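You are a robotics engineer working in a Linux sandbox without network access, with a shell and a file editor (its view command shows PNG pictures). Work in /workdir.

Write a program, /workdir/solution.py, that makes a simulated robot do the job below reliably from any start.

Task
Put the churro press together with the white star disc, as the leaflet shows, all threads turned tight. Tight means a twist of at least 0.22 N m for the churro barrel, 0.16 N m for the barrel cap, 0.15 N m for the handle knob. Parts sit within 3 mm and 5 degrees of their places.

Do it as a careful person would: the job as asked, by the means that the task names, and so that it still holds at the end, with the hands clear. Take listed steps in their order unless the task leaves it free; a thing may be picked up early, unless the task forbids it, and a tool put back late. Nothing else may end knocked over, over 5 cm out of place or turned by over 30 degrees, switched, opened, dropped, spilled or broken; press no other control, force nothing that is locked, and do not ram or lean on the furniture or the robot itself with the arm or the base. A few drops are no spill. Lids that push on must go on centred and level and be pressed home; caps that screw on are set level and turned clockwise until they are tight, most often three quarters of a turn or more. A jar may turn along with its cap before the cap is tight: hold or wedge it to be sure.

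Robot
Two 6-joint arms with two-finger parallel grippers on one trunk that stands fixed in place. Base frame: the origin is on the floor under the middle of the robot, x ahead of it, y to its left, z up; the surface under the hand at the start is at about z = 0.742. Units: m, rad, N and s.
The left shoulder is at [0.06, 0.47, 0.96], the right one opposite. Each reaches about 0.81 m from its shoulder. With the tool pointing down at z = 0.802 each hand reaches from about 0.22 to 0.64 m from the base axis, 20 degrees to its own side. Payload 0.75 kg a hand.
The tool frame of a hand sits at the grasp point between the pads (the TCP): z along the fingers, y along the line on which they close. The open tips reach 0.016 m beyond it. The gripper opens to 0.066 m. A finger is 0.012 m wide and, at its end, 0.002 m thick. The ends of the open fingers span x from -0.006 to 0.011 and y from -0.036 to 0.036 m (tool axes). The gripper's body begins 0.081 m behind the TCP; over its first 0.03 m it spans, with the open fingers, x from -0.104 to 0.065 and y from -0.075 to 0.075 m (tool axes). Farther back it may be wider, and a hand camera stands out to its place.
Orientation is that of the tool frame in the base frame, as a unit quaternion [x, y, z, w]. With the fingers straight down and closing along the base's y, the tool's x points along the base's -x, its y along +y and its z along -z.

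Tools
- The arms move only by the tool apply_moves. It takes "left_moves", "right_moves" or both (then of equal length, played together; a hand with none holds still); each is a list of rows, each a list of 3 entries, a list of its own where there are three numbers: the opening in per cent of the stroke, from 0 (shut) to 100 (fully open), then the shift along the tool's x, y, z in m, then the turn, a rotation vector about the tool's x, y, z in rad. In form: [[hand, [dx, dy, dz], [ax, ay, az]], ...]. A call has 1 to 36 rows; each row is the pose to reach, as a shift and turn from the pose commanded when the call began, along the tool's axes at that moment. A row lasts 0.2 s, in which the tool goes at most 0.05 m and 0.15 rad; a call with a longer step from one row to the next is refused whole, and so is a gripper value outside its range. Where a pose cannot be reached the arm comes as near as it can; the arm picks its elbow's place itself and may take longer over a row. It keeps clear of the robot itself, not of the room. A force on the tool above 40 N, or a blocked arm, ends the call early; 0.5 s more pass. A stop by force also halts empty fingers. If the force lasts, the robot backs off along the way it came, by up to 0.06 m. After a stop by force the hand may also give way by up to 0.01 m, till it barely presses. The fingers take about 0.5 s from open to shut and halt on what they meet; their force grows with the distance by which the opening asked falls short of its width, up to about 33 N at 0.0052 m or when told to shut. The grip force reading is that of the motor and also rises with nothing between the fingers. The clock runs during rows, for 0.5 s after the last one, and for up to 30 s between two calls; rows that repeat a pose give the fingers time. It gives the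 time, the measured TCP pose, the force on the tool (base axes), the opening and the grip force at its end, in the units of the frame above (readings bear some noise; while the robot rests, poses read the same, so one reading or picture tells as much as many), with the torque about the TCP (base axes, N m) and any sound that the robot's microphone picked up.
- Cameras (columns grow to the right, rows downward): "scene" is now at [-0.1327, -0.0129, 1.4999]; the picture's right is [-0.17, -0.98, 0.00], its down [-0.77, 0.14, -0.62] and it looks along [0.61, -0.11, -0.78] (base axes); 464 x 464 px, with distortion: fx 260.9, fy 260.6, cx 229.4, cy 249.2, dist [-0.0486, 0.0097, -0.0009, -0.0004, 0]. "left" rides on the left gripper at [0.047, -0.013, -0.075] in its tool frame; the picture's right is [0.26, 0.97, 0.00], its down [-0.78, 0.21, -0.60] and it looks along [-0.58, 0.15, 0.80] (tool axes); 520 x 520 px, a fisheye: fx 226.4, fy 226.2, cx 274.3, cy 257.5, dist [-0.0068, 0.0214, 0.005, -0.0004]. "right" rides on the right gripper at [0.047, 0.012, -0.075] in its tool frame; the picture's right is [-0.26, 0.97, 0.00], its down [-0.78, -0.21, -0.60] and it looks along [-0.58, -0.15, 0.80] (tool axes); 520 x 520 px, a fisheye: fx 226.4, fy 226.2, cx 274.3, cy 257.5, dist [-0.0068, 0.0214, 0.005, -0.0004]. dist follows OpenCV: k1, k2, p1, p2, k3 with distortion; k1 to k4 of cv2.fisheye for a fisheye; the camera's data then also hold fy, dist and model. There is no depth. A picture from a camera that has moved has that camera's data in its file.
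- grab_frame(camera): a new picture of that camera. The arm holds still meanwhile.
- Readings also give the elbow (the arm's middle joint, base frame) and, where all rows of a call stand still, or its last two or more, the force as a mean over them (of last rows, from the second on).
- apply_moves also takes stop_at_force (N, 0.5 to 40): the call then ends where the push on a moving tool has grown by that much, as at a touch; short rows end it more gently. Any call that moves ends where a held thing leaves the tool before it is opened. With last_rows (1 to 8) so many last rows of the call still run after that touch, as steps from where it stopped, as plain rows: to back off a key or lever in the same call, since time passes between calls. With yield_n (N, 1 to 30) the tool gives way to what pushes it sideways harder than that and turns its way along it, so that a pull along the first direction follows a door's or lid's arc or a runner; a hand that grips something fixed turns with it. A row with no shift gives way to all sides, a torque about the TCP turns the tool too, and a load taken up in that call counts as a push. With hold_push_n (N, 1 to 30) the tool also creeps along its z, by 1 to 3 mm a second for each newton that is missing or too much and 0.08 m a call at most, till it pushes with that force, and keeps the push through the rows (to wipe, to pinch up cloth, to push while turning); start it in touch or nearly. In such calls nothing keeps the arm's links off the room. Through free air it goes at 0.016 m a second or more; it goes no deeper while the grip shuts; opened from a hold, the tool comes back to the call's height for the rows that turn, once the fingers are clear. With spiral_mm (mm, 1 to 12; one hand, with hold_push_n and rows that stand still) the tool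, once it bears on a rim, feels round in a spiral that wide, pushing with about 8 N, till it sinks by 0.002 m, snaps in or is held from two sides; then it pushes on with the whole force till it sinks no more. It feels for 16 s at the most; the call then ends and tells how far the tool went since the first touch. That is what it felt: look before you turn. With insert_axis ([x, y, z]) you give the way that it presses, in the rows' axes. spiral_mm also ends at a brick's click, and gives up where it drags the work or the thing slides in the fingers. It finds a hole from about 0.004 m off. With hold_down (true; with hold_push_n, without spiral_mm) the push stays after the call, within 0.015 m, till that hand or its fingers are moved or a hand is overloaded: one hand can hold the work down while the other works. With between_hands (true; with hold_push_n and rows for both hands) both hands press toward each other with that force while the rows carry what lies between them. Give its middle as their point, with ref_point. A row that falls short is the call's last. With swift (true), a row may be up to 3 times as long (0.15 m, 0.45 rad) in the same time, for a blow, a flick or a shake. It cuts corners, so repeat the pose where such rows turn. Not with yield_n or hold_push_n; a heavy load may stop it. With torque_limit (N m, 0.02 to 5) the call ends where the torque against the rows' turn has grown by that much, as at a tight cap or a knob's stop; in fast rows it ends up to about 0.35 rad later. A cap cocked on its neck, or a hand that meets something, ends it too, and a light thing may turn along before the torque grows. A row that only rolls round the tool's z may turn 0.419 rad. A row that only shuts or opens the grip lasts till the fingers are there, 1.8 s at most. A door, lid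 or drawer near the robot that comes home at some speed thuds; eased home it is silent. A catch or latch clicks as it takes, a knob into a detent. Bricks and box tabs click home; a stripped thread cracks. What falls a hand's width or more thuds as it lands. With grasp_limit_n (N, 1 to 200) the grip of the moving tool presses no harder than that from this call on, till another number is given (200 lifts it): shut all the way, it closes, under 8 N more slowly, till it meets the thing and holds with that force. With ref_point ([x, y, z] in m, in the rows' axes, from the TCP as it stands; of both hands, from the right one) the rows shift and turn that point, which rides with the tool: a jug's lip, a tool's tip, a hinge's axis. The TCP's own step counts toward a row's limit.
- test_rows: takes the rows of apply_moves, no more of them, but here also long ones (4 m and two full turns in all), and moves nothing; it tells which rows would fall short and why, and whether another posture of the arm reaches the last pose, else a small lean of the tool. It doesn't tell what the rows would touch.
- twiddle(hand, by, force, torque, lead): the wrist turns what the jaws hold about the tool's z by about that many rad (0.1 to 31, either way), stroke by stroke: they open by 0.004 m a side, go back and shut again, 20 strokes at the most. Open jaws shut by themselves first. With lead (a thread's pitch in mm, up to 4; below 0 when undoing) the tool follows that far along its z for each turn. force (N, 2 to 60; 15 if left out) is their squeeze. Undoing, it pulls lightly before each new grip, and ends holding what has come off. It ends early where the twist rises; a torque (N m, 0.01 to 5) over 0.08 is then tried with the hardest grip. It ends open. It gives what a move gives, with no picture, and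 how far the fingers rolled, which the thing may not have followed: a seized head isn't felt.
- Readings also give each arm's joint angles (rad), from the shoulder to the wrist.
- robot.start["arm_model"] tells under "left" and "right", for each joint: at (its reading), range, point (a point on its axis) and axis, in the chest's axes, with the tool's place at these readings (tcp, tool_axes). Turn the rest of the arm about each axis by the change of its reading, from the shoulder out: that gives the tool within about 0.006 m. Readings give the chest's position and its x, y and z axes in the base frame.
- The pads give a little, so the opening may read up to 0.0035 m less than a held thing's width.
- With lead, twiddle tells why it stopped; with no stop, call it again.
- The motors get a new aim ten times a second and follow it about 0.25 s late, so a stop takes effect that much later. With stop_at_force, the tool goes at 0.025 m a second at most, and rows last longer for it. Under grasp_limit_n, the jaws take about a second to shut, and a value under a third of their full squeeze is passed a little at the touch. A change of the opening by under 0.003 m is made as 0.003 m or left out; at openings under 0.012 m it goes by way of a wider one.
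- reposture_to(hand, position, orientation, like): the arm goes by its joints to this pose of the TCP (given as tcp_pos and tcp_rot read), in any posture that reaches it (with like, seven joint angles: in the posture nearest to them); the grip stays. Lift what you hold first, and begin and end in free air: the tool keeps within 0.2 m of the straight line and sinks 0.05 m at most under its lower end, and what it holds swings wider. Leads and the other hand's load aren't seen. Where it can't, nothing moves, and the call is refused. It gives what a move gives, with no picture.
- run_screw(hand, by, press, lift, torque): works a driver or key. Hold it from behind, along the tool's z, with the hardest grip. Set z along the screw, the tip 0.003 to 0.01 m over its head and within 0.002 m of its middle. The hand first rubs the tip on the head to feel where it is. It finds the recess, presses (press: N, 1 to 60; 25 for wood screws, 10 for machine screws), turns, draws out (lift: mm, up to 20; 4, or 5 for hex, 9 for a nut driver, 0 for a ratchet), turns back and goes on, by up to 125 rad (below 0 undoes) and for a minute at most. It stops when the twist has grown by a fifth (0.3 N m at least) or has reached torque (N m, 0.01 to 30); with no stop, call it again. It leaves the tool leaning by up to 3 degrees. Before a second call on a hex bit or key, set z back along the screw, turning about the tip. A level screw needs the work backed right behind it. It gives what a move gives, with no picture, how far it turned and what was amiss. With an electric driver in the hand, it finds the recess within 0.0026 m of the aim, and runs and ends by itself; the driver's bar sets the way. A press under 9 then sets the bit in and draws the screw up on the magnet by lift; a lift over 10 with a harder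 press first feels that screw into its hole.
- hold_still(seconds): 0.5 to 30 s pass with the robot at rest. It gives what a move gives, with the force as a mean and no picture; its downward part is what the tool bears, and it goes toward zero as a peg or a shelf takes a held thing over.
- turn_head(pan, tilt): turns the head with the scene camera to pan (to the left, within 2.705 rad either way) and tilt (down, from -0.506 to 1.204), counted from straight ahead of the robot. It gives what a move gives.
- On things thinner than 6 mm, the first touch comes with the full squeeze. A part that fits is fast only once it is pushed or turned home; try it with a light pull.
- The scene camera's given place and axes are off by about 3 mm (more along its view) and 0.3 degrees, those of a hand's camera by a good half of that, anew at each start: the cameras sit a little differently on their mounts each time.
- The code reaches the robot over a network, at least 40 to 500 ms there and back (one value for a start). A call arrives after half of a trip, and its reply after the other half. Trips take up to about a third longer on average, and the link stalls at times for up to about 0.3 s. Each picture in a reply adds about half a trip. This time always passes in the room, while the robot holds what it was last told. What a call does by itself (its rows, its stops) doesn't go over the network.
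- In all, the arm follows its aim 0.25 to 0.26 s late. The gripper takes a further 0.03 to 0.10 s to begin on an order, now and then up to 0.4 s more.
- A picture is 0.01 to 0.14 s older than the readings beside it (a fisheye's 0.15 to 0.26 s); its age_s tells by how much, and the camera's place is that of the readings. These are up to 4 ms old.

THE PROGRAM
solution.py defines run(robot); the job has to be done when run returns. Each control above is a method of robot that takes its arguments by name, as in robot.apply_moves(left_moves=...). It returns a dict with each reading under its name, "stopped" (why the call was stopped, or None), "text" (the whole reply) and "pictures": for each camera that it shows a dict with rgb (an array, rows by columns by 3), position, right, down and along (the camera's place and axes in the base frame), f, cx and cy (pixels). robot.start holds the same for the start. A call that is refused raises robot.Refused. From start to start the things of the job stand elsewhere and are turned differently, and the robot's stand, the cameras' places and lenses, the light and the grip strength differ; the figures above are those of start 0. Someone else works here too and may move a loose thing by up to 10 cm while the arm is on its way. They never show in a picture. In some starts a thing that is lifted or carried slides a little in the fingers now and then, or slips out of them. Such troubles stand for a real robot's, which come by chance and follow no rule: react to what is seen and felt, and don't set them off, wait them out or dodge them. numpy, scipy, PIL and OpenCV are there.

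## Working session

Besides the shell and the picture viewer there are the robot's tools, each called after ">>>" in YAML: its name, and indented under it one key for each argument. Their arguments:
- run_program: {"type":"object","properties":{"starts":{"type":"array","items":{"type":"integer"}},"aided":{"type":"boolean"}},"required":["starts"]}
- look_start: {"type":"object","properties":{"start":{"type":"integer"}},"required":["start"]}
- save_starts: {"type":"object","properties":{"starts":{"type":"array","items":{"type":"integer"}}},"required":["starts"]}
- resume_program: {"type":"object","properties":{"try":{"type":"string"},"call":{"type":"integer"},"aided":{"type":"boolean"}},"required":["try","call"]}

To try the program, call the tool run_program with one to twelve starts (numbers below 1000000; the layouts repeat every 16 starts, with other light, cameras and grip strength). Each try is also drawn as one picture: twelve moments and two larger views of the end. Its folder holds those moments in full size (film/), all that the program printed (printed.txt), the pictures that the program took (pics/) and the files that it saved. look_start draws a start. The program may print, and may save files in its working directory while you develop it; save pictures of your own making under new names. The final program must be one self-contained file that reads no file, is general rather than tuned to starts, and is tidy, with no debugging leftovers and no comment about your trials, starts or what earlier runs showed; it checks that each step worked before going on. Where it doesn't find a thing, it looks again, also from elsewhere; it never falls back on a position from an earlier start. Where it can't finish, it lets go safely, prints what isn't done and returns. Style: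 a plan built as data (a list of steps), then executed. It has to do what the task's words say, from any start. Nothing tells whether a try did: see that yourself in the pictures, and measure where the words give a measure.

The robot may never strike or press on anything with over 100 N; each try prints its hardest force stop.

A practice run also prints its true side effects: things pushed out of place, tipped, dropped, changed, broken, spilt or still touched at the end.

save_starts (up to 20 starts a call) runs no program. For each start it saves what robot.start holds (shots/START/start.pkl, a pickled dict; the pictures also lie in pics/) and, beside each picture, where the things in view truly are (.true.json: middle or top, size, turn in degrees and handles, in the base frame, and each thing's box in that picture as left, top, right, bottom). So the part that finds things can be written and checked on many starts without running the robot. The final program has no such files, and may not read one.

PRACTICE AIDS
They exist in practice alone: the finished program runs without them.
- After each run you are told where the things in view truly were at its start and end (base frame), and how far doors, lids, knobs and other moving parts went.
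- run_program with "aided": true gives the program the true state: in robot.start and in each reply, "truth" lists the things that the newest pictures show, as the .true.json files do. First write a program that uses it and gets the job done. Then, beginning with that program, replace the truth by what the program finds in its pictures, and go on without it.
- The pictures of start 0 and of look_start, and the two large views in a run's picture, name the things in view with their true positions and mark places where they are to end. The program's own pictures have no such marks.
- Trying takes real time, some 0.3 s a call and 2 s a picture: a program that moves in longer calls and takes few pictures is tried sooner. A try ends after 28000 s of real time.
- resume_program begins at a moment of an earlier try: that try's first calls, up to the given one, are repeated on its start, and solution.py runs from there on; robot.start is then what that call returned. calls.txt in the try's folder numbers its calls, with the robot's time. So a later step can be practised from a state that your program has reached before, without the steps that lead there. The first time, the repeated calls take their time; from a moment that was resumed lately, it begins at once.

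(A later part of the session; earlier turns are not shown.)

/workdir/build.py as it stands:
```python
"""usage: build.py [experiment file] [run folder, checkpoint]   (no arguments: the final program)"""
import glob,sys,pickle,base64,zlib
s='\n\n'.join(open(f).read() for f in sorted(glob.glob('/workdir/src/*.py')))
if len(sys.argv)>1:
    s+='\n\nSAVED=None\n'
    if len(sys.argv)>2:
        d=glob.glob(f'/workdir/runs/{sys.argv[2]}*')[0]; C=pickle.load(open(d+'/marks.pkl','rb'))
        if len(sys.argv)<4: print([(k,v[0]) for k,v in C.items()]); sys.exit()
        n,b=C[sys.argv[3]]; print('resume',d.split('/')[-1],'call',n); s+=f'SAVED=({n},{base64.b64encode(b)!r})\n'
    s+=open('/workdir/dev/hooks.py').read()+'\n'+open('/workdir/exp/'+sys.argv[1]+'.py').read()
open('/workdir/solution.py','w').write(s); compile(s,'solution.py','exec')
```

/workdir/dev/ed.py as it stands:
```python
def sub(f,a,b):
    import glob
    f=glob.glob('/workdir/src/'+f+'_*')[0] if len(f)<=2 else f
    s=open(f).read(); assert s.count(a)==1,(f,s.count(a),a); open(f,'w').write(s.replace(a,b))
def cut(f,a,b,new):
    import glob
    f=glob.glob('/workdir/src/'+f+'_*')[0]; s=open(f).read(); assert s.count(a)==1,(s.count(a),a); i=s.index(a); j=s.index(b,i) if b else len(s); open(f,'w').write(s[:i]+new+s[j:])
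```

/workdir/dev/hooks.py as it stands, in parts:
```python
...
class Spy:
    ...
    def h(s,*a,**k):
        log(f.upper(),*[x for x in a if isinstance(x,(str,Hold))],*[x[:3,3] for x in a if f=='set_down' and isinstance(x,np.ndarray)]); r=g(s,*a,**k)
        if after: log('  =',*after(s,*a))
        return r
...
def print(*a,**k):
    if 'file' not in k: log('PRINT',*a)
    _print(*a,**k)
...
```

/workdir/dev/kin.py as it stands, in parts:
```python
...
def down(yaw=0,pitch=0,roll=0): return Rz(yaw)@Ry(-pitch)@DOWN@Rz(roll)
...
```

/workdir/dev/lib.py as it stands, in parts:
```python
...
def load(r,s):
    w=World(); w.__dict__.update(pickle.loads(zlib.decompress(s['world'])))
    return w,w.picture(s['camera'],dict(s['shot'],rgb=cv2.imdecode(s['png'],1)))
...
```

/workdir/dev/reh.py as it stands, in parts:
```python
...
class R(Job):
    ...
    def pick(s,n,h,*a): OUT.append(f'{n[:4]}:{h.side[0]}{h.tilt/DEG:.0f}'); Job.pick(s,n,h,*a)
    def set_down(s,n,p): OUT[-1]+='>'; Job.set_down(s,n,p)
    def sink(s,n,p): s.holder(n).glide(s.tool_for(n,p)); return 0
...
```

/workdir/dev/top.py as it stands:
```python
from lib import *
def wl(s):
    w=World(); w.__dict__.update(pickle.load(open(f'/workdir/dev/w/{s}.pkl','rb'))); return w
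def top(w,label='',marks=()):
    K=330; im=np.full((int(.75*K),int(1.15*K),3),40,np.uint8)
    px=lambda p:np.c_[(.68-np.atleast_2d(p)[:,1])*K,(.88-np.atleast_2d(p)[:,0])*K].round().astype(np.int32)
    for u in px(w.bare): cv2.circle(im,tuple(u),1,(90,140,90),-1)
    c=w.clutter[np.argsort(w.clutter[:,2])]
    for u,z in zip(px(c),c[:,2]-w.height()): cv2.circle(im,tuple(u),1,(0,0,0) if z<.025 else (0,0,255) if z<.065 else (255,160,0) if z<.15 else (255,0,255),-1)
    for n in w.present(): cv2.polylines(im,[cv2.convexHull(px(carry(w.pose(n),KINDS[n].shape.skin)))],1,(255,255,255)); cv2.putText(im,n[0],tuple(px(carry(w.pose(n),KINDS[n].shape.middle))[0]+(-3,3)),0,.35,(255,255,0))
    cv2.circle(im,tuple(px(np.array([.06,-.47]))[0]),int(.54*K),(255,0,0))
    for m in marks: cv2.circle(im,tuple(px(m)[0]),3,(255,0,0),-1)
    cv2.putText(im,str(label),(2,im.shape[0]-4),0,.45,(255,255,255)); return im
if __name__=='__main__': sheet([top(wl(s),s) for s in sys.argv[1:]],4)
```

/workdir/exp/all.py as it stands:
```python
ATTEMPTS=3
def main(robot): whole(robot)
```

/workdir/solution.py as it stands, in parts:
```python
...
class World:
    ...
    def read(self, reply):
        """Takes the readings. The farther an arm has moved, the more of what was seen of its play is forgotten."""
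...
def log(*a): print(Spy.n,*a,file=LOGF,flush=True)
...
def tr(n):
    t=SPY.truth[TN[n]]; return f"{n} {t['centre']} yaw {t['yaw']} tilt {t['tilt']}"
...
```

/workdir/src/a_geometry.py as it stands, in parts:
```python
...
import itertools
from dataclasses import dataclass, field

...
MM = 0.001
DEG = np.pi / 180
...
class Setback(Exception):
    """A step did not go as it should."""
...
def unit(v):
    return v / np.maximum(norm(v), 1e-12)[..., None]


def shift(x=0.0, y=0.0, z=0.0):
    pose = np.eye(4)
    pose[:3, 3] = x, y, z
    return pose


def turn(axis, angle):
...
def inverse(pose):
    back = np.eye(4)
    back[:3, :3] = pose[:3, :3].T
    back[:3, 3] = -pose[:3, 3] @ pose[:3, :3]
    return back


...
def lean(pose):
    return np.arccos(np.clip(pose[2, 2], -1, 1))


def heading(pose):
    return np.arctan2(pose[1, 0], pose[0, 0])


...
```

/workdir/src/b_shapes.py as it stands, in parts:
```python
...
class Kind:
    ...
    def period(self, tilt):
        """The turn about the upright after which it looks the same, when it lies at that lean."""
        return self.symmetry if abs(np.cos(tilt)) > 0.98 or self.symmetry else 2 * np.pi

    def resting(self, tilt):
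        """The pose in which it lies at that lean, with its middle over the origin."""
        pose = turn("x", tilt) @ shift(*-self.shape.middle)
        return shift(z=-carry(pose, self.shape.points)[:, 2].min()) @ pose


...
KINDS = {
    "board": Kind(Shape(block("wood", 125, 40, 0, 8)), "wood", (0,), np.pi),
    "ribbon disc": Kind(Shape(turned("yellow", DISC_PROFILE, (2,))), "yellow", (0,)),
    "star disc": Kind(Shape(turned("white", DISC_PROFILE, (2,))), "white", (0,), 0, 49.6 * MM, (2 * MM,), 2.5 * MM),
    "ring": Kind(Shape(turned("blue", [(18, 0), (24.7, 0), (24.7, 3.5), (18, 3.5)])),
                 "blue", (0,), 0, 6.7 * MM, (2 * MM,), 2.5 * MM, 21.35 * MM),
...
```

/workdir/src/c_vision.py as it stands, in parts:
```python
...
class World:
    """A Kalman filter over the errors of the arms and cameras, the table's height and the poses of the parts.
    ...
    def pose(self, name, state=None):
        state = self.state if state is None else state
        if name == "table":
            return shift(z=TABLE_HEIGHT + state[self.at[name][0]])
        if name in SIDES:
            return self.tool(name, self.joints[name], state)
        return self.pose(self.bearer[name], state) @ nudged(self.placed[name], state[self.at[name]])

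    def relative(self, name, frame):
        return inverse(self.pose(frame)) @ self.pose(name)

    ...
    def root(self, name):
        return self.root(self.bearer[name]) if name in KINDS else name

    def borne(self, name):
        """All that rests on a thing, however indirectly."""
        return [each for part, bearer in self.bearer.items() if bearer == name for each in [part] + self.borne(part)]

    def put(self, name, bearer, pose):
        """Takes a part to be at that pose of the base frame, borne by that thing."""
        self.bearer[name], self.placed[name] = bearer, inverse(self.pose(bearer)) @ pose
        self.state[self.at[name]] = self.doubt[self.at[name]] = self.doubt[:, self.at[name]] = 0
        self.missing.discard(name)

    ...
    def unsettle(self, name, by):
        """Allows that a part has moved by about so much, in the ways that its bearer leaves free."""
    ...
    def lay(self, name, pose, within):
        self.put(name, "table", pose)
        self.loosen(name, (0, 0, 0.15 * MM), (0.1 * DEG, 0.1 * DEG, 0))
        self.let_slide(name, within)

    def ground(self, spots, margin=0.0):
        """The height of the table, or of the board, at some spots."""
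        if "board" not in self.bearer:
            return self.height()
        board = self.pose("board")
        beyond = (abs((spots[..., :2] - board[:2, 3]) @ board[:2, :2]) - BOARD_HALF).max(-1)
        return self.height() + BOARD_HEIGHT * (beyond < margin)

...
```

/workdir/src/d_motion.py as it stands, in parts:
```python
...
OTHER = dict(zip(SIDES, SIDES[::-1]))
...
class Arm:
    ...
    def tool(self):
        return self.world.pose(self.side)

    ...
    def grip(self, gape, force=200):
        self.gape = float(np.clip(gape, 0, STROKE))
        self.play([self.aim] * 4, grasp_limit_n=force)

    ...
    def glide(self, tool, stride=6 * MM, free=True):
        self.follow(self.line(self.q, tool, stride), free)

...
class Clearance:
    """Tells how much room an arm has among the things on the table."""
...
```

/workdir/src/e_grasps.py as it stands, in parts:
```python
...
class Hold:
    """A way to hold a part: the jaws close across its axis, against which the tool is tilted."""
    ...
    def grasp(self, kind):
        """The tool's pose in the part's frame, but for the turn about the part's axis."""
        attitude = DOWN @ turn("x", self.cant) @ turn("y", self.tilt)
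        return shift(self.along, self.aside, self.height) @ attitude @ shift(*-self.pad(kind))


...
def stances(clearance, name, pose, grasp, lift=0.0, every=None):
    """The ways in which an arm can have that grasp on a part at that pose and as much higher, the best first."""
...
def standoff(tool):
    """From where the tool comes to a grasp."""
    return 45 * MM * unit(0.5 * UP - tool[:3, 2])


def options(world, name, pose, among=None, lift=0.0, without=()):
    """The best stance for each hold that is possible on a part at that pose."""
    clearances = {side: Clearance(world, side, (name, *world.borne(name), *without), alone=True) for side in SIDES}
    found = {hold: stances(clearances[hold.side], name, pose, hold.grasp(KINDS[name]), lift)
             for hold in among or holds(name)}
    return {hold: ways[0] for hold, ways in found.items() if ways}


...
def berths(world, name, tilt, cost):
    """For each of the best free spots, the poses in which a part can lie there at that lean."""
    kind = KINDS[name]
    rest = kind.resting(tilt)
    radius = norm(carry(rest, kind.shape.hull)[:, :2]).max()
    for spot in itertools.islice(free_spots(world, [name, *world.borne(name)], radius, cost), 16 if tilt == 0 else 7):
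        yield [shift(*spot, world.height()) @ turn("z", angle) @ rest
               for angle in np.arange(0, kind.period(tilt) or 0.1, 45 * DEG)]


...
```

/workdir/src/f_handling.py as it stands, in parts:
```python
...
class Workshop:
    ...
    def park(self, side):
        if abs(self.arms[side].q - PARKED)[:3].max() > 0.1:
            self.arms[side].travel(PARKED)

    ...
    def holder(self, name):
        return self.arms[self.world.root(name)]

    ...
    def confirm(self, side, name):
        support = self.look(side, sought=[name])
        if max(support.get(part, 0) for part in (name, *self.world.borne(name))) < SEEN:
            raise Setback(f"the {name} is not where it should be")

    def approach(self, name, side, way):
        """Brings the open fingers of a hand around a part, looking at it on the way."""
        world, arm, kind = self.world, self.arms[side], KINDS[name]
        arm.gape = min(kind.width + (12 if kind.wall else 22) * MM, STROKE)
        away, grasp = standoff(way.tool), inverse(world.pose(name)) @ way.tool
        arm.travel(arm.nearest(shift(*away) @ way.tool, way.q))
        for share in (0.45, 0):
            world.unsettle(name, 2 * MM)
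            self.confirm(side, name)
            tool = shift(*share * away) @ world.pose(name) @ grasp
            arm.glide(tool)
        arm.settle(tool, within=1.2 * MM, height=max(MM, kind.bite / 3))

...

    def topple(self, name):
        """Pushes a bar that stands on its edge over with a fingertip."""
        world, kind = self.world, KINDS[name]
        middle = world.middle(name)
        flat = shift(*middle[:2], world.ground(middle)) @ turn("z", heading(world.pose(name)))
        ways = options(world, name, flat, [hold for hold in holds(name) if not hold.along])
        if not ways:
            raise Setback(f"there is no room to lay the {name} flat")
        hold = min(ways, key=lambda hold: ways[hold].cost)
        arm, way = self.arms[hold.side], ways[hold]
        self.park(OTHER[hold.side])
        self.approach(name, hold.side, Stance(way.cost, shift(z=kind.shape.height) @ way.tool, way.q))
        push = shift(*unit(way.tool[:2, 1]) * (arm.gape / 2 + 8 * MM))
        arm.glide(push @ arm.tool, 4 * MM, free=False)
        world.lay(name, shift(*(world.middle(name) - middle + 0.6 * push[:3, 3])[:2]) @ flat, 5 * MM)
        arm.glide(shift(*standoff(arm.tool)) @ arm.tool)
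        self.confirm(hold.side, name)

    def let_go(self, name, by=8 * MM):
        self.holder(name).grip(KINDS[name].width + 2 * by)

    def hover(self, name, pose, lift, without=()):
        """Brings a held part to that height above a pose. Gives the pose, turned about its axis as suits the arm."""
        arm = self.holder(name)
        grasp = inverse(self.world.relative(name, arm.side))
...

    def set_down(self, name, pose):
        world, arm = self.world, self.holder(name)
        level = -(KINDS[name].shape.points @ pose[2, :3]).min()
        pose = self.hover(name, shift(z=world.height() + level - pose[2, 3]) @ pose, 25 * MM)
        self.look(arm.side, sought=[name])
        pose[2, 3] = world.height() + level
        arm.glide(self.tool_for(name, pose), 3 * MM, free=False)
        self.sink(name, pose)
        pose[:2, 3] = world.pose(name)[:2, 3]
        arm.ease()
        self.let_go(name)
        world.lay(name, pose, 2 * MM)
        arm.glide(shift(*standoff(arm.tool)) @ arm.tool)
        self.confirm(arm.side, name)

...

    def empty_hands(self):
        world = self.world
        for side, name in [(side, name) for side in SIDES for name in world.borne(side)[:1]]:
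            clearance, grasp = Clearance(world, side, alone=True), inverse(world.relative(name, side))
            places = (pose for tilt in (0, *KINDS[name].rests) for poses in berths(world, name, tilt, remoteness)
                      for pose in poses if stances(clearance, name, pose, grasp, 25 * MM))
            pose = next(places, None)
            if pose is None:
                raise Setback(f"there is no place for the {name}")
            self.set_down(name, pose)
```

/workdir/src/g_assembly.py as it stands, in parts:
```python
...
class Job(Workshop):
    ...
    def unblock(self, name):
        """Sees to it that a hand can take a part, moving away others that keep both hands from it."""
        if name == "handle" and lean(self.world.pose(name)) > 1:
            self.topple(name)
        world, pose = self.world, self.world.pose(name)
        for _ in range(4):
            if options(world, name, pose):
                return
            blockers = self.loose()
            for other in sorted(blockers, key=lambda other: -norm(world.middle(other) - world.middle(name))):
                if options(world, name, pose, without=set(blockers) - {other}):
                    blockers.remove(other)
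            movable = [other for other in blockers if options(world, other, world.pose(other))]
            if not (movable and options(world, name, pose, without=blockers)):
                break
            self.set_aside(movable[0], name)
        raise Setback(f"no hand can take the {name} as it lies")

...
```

```bash
cd /workdir/dev; cat ed.py; cat > /tmp/e.py <<'E'
from ed import *
cut('f','    def topple(self, name):','    def let_go(','''    def topple(self, name):
        """Takes a bar that stands on its edge by the top, and tips it until it falls flat."""
        world, kind = self.world, KINDS[name]
        middle, choices = world.middle(name), []
        among = [Hold(side, tilt * DEG, kind.grips[0], 9 * MM, cant=-np.pi / 2)
                 for side in SIDES for tilt in range(-45, 46, 15)]
        for spin in (0, np.pi):
            flat = shift(*middle[:2], world.ground(middle)) @ turn("z", heading(world.pose(name)) + spin)
            upright, *tipped = (options(world, name, flat @ kind.resting(tilt * DEG), among) for tilt in (90, 42, 138))
            choices += [(hold.side, upright[hold], ways[hold]) for ways in tipped for hold in ways if hold in upright]
        if not choices:
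            raise Setback(f"there is no room to lay the {name} flat")
        side, first, last = min(choices, key=lambda choice: choice[1].cost + choice[2].cost)
        arm = self.arms[side]
        self.park(OTHER[side])
        self.approach(name, side, first)
        arm.grip(0)
        arm.glide(shift(z=3 * MM) @ last.tool, 4 * MM, free=False)
        arm.grip(arm.opening + 10 * MM)
        world.lay(name, shift(*-8 * MM * unit(last.tool[:2, 2])) @ flat, 5 * MM)
        arm.glide(shift(*standoff(arm.tool)) @ arm.tool)
        self.confirm(side, name)

''')
E
PYTHONPATH=. python /tmp/e.py; cat > /tmp/t.py <<'E'
from lib import *
k=KINDS['handle']
for c in (1,-1): print(k.resting(np.pi/2)@Hold('right',0,7*MM,9*MM,cant=c*np.pi/2).grasp(k))
E
PYTHONPATH=. python /tmp/t.py
```

```text
def sub(f,a,b):
    import glob
    f=glob.glob('/workdir/src/'+f+'_*')[0] if len(f)<=2 else f
    s=open(f).read(); assert s.count(a)==1,(f,s.count(a),a); open(f,'w').write(s.replace(a,b))
def cut(f,a,b,new):
    import glob
    f=glob.glob('/workdir/src/'+f+'_*')[0]; s=open(f).read(); assert s.count(a)==1,(s.count(a),a); i=s.index(a); j=s.index(b,i) if b else len(s); open(f,'w').write(s[:i]+new+s[j:])Traceback (most recent call last):
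  File "/tmp/t.py", line 1, in <module>
    from lib import *
  File "/workdir/dev/lib.py", line 3, in <module>
    for f in sorted(glob.glob('/workdir/src/*.py')): exec(compile(open(f).read(),f,'exec'))
                                                     ~~~~^^^^^^^^^^^^^^^^^^^^^^^^^^^^^^^^^^
  File "/workdir/src/a_geometry.py", line 13, in <module>
    import cv2
ModuleNotFoundError: No module named 'cv2'
```

```bash
cd /workdir/dev; cp /tmp/t.py t_.py; python t_.py
```

```text
[[-1.     0.     0.     0.001]
 [ 0.     1.     0.     0.   ]
 [-0.     0.    -1.     0.031]
 [ 0.     0.     0.     1.   ]]
[[-1.    -0.     0.     0.001]
 [ 0.    -1.     0.     0.   ]
 [-0.     0.     1.     0.009]
 [ 0.     0.     0.     1.   ]]
```

```bash
cd /workdir; sed -i 's/9 \* MM, cant=-np.pi \/ 2/9 * MM, cant=np.pi \/ 2/' src/f_handling.py; python build.py after 037_start35 end; echo "STOP=11" >> solution.py
```

```text
resume 037_start35 call 564
```

>>> resume_program:
  try: "037_start35"
  call: 564
  aided: true

```text
start 35: the program ran to its end; ended at 1797 s after 126 calls; force stops 0; side effects: none; picture: runs/041_start35/film.png
truly, at the start (base frame, m): churro press foot middle [0.568, -0.169, 0.761], turned 168.0 degrees; star disc middle [0.509, 0.162, 0.764], turned 85.0 degrees; sealing ring middle [0.424, 0.169, 0.763], turned 85.0 degrees; plunger middle [0.504, -0.264, 0.83], turned -18.0 degrees; cross handle middle [0.586, 0.036, 0.751], turned 61.0 degrees; churro barrel middle [0.367, -0.172, 0.77], turned 170.0 degrees; barrel cap middle [0.388, -0.007, 0.753], turned -96.0 degrees; handle knob middle [0.451, -0.086, 0.753], turned 177.0 degrees; disc board middle [0.509, 0.162, 0.752], turned -95.0 degrees; clamp bar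 middle [0.515, 0.262, 0.75], turned -89.0 degrees
truly, at the end (base frame, m): churro press foot middle [0.329, -0.084, 0.761], turned -124.0 degrees; plunger middle [0.329, -0.085, 0.858], turned 51.0 degrees; cross handle middle [0.557, 0.008, 0.754], turned 65.0 degrees; churro barrel middle [0.329, -0.084, 0.831], turned -143.0 degrees; barrel cap middle [0.329, -0.084, 0.893], turned -90.0 degrees; handle knob middle [0.413, -0.059, 0.753], turned -117.0 degrees; wooden post middle [0.356, 0.441, 0.757], turned -89.0 degrees; wooden brace middle [0.347, 0.64, 0.752], turned -89.0 degrees; glide ring middle [0.355, 0.739, 0.748], turned 91.0 degrees; ham stand board middle [0.518, 0.587, 0.768], turned -89.0 degrees
put_on handle: there is no room to lay the handle flat
site foot: there is no room to lay the handle flat
site foot: there is no room to lay the handle flat
site foot: there is no room to lay the handle flat
site foot: there is no room to lay the handle flat
done 9 calls 689
y", line 2247, in tr
    t=SPY.truth[TN[n]]; return f"{n} {t['centre']} yaw {t['yaw']} tilt {t['tilt']}"
      ~~~~~~~~~^^^^^^^
KeyError: 'star disc'
```

```bash
cd /workdir; X='boar|ribb' W=170 ./lg 041_start35 | sed -n '/= /,$p' | head -40
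```

```text
590 = boar[13 -6 -2] ribb[13 -7 2] foot[9 -3 2] cap[8 -3 1] hand[11 -6 2] ring star plun[8 -2 0] barr[8 -3 -0] knob[9 -4 1]
590 MARK 10
590 STEP 10 put_on handle t 1436.7 real 68
591 see s foot:0.78[8 -3 2] cap:0.87[8 -3 1] hand:0.60[11 -6 2] plun:0.85[8 -2 0] barr:0.89[8 -3 -0] knob:0.94[9 -4 1]
591 PRINT put_on handle: there is no room to lay the handle flat
591 RECOVER
593 SURVEY
615 = boar[13 -6 -2] ribb[13 -7 2] foot[8 -3 2] cap[8 -3 1] hand[11 -6 2] ring star plun[8 -2 0] barr[8 -3 -0] knob[10 -4 1]
615 MARK 0
615 STEP 0 site foot t 1522.3 real 138
615 PRINT site foot: there is no room to lay the handle flat
615 RECOVER
617 SURVEY
639 = boar[13 -6 -2] ribb[13 -7 2] foot[9 -3 2] cap[8 -3 1] hand[11 -6 2] ring star plun[8 -2 -0] barr[8 -3 -1] knob[10 -4 1]
639 STEP 0 site foot t 1605.9 real 213
639 PRINT site foot: there is no room to lay the handle flat
639 RECOVER
641 SURVEY
663 = boar[13 -6 -2] ribb[14 -7 2] foot[9 -3 2] cap[8 -3 1] hand[11 -6 2] ring star plun[8 -2 -0] barr[8 -3 -1] knob[10 -4 1]
663 STEP 0 site foot t 1694.3 real 285
663 PRINT site foot: there is no room to lay the handle flat
663 RECOVER
665 SURVEY
687 = boar[13 -6 -2] ribb[14 -7 2] foot[9 -3 2] cap[8 -3 1] hand[11 -6 2] ring star plun[9 -2 0] barr[8 -3 -1] knob[10 -4 1]
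687 STEP 0 site foot t 1780.7 real 356
687 PRINT site foot: there is no room to lay the handle flat
689 PRINT done 9 calls 689
690 END foot [0.329, -0.084, 0.761] yaw -124.0 tilt 0
690 Traceback (most recent call last):
 File "solution.py", line 2235, in run
 try: main(SPY)
 ~~~~^^^^^
 File "solution.py", line 2296, in main
 whole(robot,STOP)
 ~~~~~^^^^^^^^^^^^
 File "solution.py", line 2285, in whole
 for n in ['foot',*SEATS]: log('END',tr(n))
 ~~^^^
 File "solution.py", line 2247, in tr
 t=SPY.truth[TN[n]]; return f"{n} {t['centre']} yaw {t['yaw']} tilt {t['tilt']}"
```

```bash
cd /workdir/dev; cat > t_.py <<'E'
from lib import *
import zlib
C=pickle.load(open('/workdir/runs/041_start35/marks.pkl','rb')); a,b,c=pickle.loads(zlib.decompress(C['10'][1]))
world=World(); world.__dict__.update(b); name='handle'; kind=KINDS[name]
middle=world.middle(name); print(middle,world.ground(middle),heading(world.pose(name)))
among=[Hold(side, tilt * DEG, kind.grips[0], 9 * MM, cant=np.pi / 2+c*DEG) for side in SIDES for tilt in range(-60, 61, 15) for c in (-25,0,25)]
for spin in (0,np.pi):
    flat = shift(*middle[:2], world.ground(middle)) @ turn("z", heading(world.pose(name)) + spin)
    for t in (90,42,138):
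        print(spin,t,[(h.side[0],round(h.tilt/DEG),round(h.cant/DEG-90),round(float(s.cost),1)) for h,s in options(world,name,flat@kind.resting(t*DEG),among).items()])
E
python t_.py 2>&1 | grep -v Deprec
```

```text
  C=pickle.load(open('/workdir/runs/041_start35/marks.pkl','rb')); a,b,c=pickle.loads(zlib.decompress(C['10'][1]))
[0.568 0.002 0.756] 0.7451749355746594 1.1249536221233012
0 90 [('l', 15, 25, 6.0), ('r', -60, -25, 8.3), ('r', -60, 0, 5.2), ('r', -45, 0, 0.7), ('r', -30, 25, 4.9)]
0 42 [('l', -15, 0, 16.9), ('l', 0, 0, 16.7), ('l', 15, -25, 5.2), ('r', -30, -25, 4.2)]
0 138 [('r', -60, 25, 8.5)]
3.141592653589793 90 [('l', -15, -25, 6.1), ('r', 30, -25, 6.1), ('r', 45, 0, 2.0)]
3.141592653589793 42 []
3.141592653589793 138 [('l', -30, 0, 19.7), ('l', -15, 25, 5.4), ('l', 0, 0, 15.9), ('l', 15, 0, 17.1), ('r', 30, 25, 5.4)]
```

```bash
cd /workdir/dev; cat > e_.py <<'E'
from ed import *
cut('f','    def topple(self, name):','    def let_go(','')
cut('f','    def set_down(self, name, pose):','        world, arm = self.world, self.holder(name)\n        level','''    def set_down(self, name, pose, falls=None):
        """Puts a held part on the table. If it cannot stay in that pose, falls tells how it will move when let go."""
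''')
sub('f','''        self.let_go(name)
        world.lay(name, pose, 2 * MM)
''','''        arm.grip(arm.opening + 17 * MM)
        world.lay(name, *((pose, 2 * MM) if falls is None else (pose @ falls, 5 * MM)))
''')
cut('f','    def empty_hands(self):',None,'''    def berth(self, name, tilts):
        """A pose, at the first possible of some leans, in which a held part can be set down."""
        world, side = self.world, self.world.root(name)
        clearance, grasp = Clearance(world, side, alone=True), inverse(world.relative(name, side))
        for tilt in tilts:
            for pose in itertools.chain(*berths(world, name, tilt, remoteness)):
                if stances(clearance, name, pose, grasp, 25 * MM):
                    return pose, tilt
        raise Setback(f"there is no place for the {name}")

    def empty_hands(self):
        for name in [name for side in SIDES for name in self.world.borne(side)[:1]]:
            self.set_down(name, self.berth(name, (0, *KINDS[name].rests))[0])

    def topple(self, name):
        """Takes a bar that stands on its edge by the top, and sets it down so far tipped that it falls flat."""
        world, kind = self.world, KINDS[name]
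        ways = options(world, name, world.pose(name),
                       [Hold(side, tilt * DEG, kind.grips[0], 9 * MM, cant=np.pi / 2 + cant)
                        for side in SIDES for tilt in range(-60, 61, 15) for cant in (0, 0.4, -0.4)])
        if not ways:
            raise Setback(f"there is no room to take the {name}")
        hold = min(ways, key=lambda hold: ways[hold].cost)
        arm = self.arms[hold.side]
        self.approach(name, hold.side, ways[hold])
        arm.grip(0)
        world.put(name, hold.side, arm.tool @ inverse(replace(hold, cant=np.pi / 2).grasp(kind)))
        world.unsettle(name, 2 * MM)
        arm.glide(shift(z=35 * MM) @ arm.tool)
        self.confirm(hold.side, name)
        pose, tilt = self.berth(name, DEG * np.array([42, 138]))
        self.set_down(name, pose, inverse(kind.resting(tilt)) @ shift(y=8 * MM * np.sign(np.cos(tilt))))
''')
sub('f','''        world, arm, kind = self.world, self.arms[side], KINDS[name]
        arm.gape = min(kind.width + (12''','''        world, arm, kind = self.world, self.arms[side], KINDS[name]
        self.park(OTHER[side])
        arm.gape = min(kind.width + (12''')
sub('a','from dataclasses import dataclass, field','from dataclasses import dataclass, field, replace')
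E
python e_.py; grep -n "field" ../src/*.py; cat > t_.py <<'E'
from reh import *
import zlib
C=pickle.load(open('/workdir/runs/041_start35/marks.pkl','rb')); a,b,c=pickle.loads(zlib.decompress(C['10'][1]))
world=World(); world.__dict__.update(b); s=R(world)
_l=world.lay
def lay(n,p,w): print('tool',[s.arms[x].tool for x in SIDES if world.borne(x)],'held',world.pose(n),world.middle(n),'lay',p,sep='\n'); _l(n,p,w)
world.lay=lay
s.topple('handle')
E
sed -i "s/def set_down(s,n,p): OUT\[-1\]+='>'; Job.set_down(s,n,p)/def set_down(s,n,*p): OUT.append('>'); Job.set_down(s,n,*p)/" reh.py; python t_.py 2>&1 | grep -v Deprec
```

```text
../src/a_geometry.py:11:from dataclasses import dataclass, field, replace
  C=pickle.load(open('/workdir/runs/041_start35/marks.pkl','rb')); a,b,c=pickle.loads(zlib.decompress(C['10'][1]))
Traceback (most recent call last):
  File "/workdir/dev/t_.py", line 8, in <module>
    s.topple('handle')
    ~~~~~~~~^^^^^^^^^^
  File "/workdir/src/f_handling.py", line 189, in topple
    pose, tilt = self.berth(name, DEG * np.array([42, 138]))
                 ~~~~~~~~~~^^^^^^^^^^^^^^^^^^^^^^^^^^^^^^^^^
  File "/workdir/src/f_handling.py", line 167, in berth
    raise Setback(f"there is no place for the {name}")
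lib.Setback: there is no place for the handle
```

```bash
cd /workdir/dev; cat > e_.py <<'E'
from ed import *
sub('a','dataclass, field, replace','dataclass, replace')
sub('e','for angle in np.arange(0, kind.period(tilt) or 0.1, 45 * DEG)]','for angle in np.arange(0, 6.28 if np.sin(tilt) > 0.1 else kind.symmetry or 0.1, 45 * DEG)]')
sub('f','''        hold = min(ways, key=lambda hold: ways[hold].cost)
''','''        hold = min(ways, key=lambda hold: ways[hold].cost + 5 * abs(hold.tilt))
''')
sub('f','''DEG * np.array([42, 138]))
        self.set_down(name, pose, inverse(kind.resting(tilt)) @ shift(y=8 * MM * np.sign(np.cos(tilt))))
''','''DEG * np.array([42, 138, 90]))
        falls = inverse(kind.resting(tilt)) @ shift(y=11 * MM * np.cos(tilt))
        self.set_down(name, pose, falls if np.sin(tilt) < 0.9 else None)
''')
sub('f','''and sets it down so far tipped that it falls flat."""''','''and sets it down so far tipped that it falls flat.

        If the hold does not allow that, the bar is stood where it is easier to take."""''')
sub('g','''        if name == "handle" and lean(self.world.pose(name)) > 1:
            self.topple(name)
''','''        for _ in range(3):
            if name == "handle" and lean(self.world.pose(name)) > 1:
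                self.topple(name)
''')
E
python e_.py; echo "s.unblock('handle')" >> t_.py; python t_.py 2>&1 | grep -v Deprec
```

```text
  C=pickle.load(open('/workdir/runs/041_start35/marks.pkl','rb')); a,b,c=pickle.loads(zlib.decompress(C['10'][1]))
tool
[array([[-0.707, -0.   ,  0.707,  0.483],
       [-0.   ,  1.   , -0.   , -0.164],
       [-0.707, -0.   , -0.707,  0.775],
       [ 0.   ,  0.   ,  0.   ,  1.   ]])]
held
[[ 1.     0.     0.     0.488]
 [ 0.     0.    -1.    -0.157]
 [-0.     1.     0.     0.756]
 [ 0.     0.     0.     1.   ]]
[ 0.488 -0.164  0.756]
lay
[[ 1.    -0.    -0.     0.488]
 [ 0.     0.    -1.    -0.157]
 [-0.     1.     0.     0.756]
 [ 0.     0.     0.     1.   ]]
tool
[array([[ 0.707, -0.473,  0.525,  0.476],
       [-0.707, -0.473,  0.525, -0.174],
       [-0.   , -0.743, -0.669,  0.77 ],
       [ 0.   ,  0.   ,  0.   ,  1.   ]])]
held
[[-0.707 -0.525  0.473  0.484]
 [ 0.707 -0.525  0.473 -0.168]
 [ 0.     0.669  0.743  0.751]
 [ 0.     0.     0.     1.   ]]
[ 0.487 -0.165  0.757]
lay
[[-0.707 -0.707 -0.     0.482]
 [ 0.707 -0.707 -0.    -0.17 ]
 [-0.     0.     1.     0.745]
 [ 0.     0.     0.     1.   ]]
```

```bash
cd /workdir; sed -i "s/    t=SPY.truth\[TN\[n\]\]; return f\"{n} {t\['centre'\]} yaw {t\['yaw'\]} tilt {t\['tilt'\]}\"/    t=SPY.truth.get(TN[n]); return t and f\"{n} {t['centre']} yaw {t['yaw']} tilt {t['tilt']}\"/" dev/hooks.py; grep -n "def tr(" -A1 dev/hooks.py; python build.py after 037_start35 end; echo "STOP=11; ATTEMPTS=2" >> solution.py
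```

```text
55:def tr(n):
56-    t=SPY.truth.get(TN[n]); return t and f"{n} {t['centre']} yaw {t['yaw']} tilt {t['tilt']}"
resume 037_start35 call 564
```

>>> resume_program:
  try: "037_start35"
  call: 564
  aided: true

```text
start 35: the program ran to its end; ended at 1587 s after 94 calls; force stops 0; side effects: none; picture: runs/042_start35/film.png
truly, at the start (base frame, m): churro press foot middle [0.568, -0.169, 0.761], turned 168.0 degrees; star disc middle [0.509, 0.162, 0.764], turned 85.0 degrees; sealing ring middle [0.424, 0.169, 0.763], turned 85.0 degrees; plunger middle [0.504, -0.264, 0.83], turned -18.0 degrees; cross handle middle [0.586, 0.036, 0.751], turned 61.0 degrees; churro barrel middle [0.367, -0.172, 0.77], turned 170.0 degrees; barrel cap middle [0.388, -0.007, 0.753], turned -96.0 degrees; handle knob middle [0.451, -0.086, 0.753], turned 177.0 degrees; disc board middle [0.509, 0.162, 0.752], turned -95.0 degrees; clamp bar middle [0.515, 0.262, 0.75], turned -89.0 degrees
truly, at the end (base frame, m): churro press foot middle [0.329, -0.084, 0.761], turned -124.0 degrees; plunger middle [0.329, -0.084, 0.858], turned 51.0 degrees; cross handle middle [0.329, -0.084, 0.929], turned -129.0 degrees; churro barrel middle [0.329, -0.084, 0.831], turned -143.0 degrees; barrel cap middle [0.329, -0.084, 0.893], turned -90.0 degrees; handle knob middle [0.413, -0.059, 0.753], turned -117.0 degrees; wooden post middle [0.356, 0.441, 0.757], turned -89.0 degrees; wooden brace middle [0.347, 0.64, 0.752], turned -89.0 degrees; glide ring middle [0.355, 0.739, 0.748], turned 91.0 degrees; ham stand board middle [0.518, 0.587, 0.768], turned -89.0 degrees
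done 11 calls 657
```

```bash
cd /workdir; X='boar|ribb' W=150 ./lg 042_start35 | sed -n '/= /,$p' | head -40
```

```text
590 = boar[13 -6 -2] ribb[14 -7 2] foot[9 -3 2] cap[8 -3 1] hand[11 -6 2] ring star plun[9 -2 0] barr[8 -3 -0] knob[10 -4 2]
590 MARK 10
590 STEP 10 put_on handle t 1436.9 real 67
591 see s foot:0.80[9 -3 2] cap:0.86[8 -3 1] hand:0.62[11 -6 2] plun:0.86[9 -2 0] barr:0.89[8 -3 -0] knob:0.94[10 -4 2]
593 see r hand:0.66[11 -5 2]
595 see r hand:0.92[12 -4 1]
599 see r hand:0.57[12 -4 1]
599 SET_DOWN handle [ 0.49 -0.16 0.76]
601 see r hand:0.54[11 -6 1]
608 see r hand:0.65[11 -7 2]
610 see r hand:0.89[9 -6 2] knob:0.92[10 -4 1]
612 see r hand:0.72[9 -6 2] knob:0.86[10 -4 1]
618 see r hand:0.91[8 -5 0] knob:0.89[10 -4 1]
618 SET_DOWN handle [ 0.48 -0.17 0.75] [ 0. -0. -0.01]
622 see r hand:0.78[10 -3 0] barr:0.84[8 -3 -0] knob:0.97[10 -4 1]
629 see r foot:0.99[8 -3 2] hand:0.83[9 -5 1] barr:0.75[8 -3 -0] knob:0.97[10 -4 1]
629 PICK handle r 0.0 0.007
633 see r hand:0.89[9 -5 1]
635 see r hand:0.89[9 -5 1]
639 see r hand:0.79[8 -5 2]
639 = 0.0211 handle [0.481, -0.158, 0.786] yaw 134.0 tilt 180
641 see r foot:0.87[8 -4 2] cap:0.91[7 -3 1] hand:0.72[8 -2 1]
641 LINE_UP handle plunger
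643 see r foot:0.78[8 -4 2] cap:0.91[7 -3 1] hand:0.78[8 -2 0]
643 = [ 0.19 0.15 1.6 -0.21 -0.07 -0.25] handle [0.329, -0.085, 0.958] yaw -130.0 tilt 179 plunger [0.329, -0.085, 0.858] yaw 51.0 tilt 0
652 CHECK_SEATED right handle
653 see r foot:0.48[9 -4 2] cap:0.94[8 -3 2] hand:0.77[8 -2 -0] plun:0.70[8 -3 0] barr:1.00[8 -3 -0]
653 = [ 0.39 -0.18 0.37] handle [0.329, -0.084, 0.929] yaw -129.0 tilt 180 plunger [0.329, -0.084, 0.858] yaw 51.0 tilt 0
657 PRINT done 11 calls 657
658 END foot [0.329, -0.084, 0.761] yaw -124.0 tilt 0
658 END None
658 END None
658 END barrel [0.329, -0.084, 0.831] yaw -143.0 tilt 0
658 END plunger [0.329, -0.084, 0.858] yaw 51.0 tilt 0
658 END cap [0.329, -0.084, 0.893] yaw -90.0 tilt 0
658 END handle [0.329, -0.084, 0.929] yaw -129.0 tilt 180
658 END knob [0.413, -0.059, 0.753] yaw -117.0 tilt 0
658 cpu 28.023964866
```

```bash
cd /workdir; python - <<'E'
s=open('build.py').read()
s=s.replace("open('/workdir/solution.py','w')","else: s=''.join(l for l in s.splitlines(True) if not l.lstrip().startswith('log('))\nopen('/workdir/solution.py','w')")
open('build.py','w').write(s)
E
sed -i 's/ATTEMPTS=3/ATTEMPTS=4/' exp/all.py; python build.py; grep -c "log(\|tr(" solution.py; python build.py all
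```

```text
2
```

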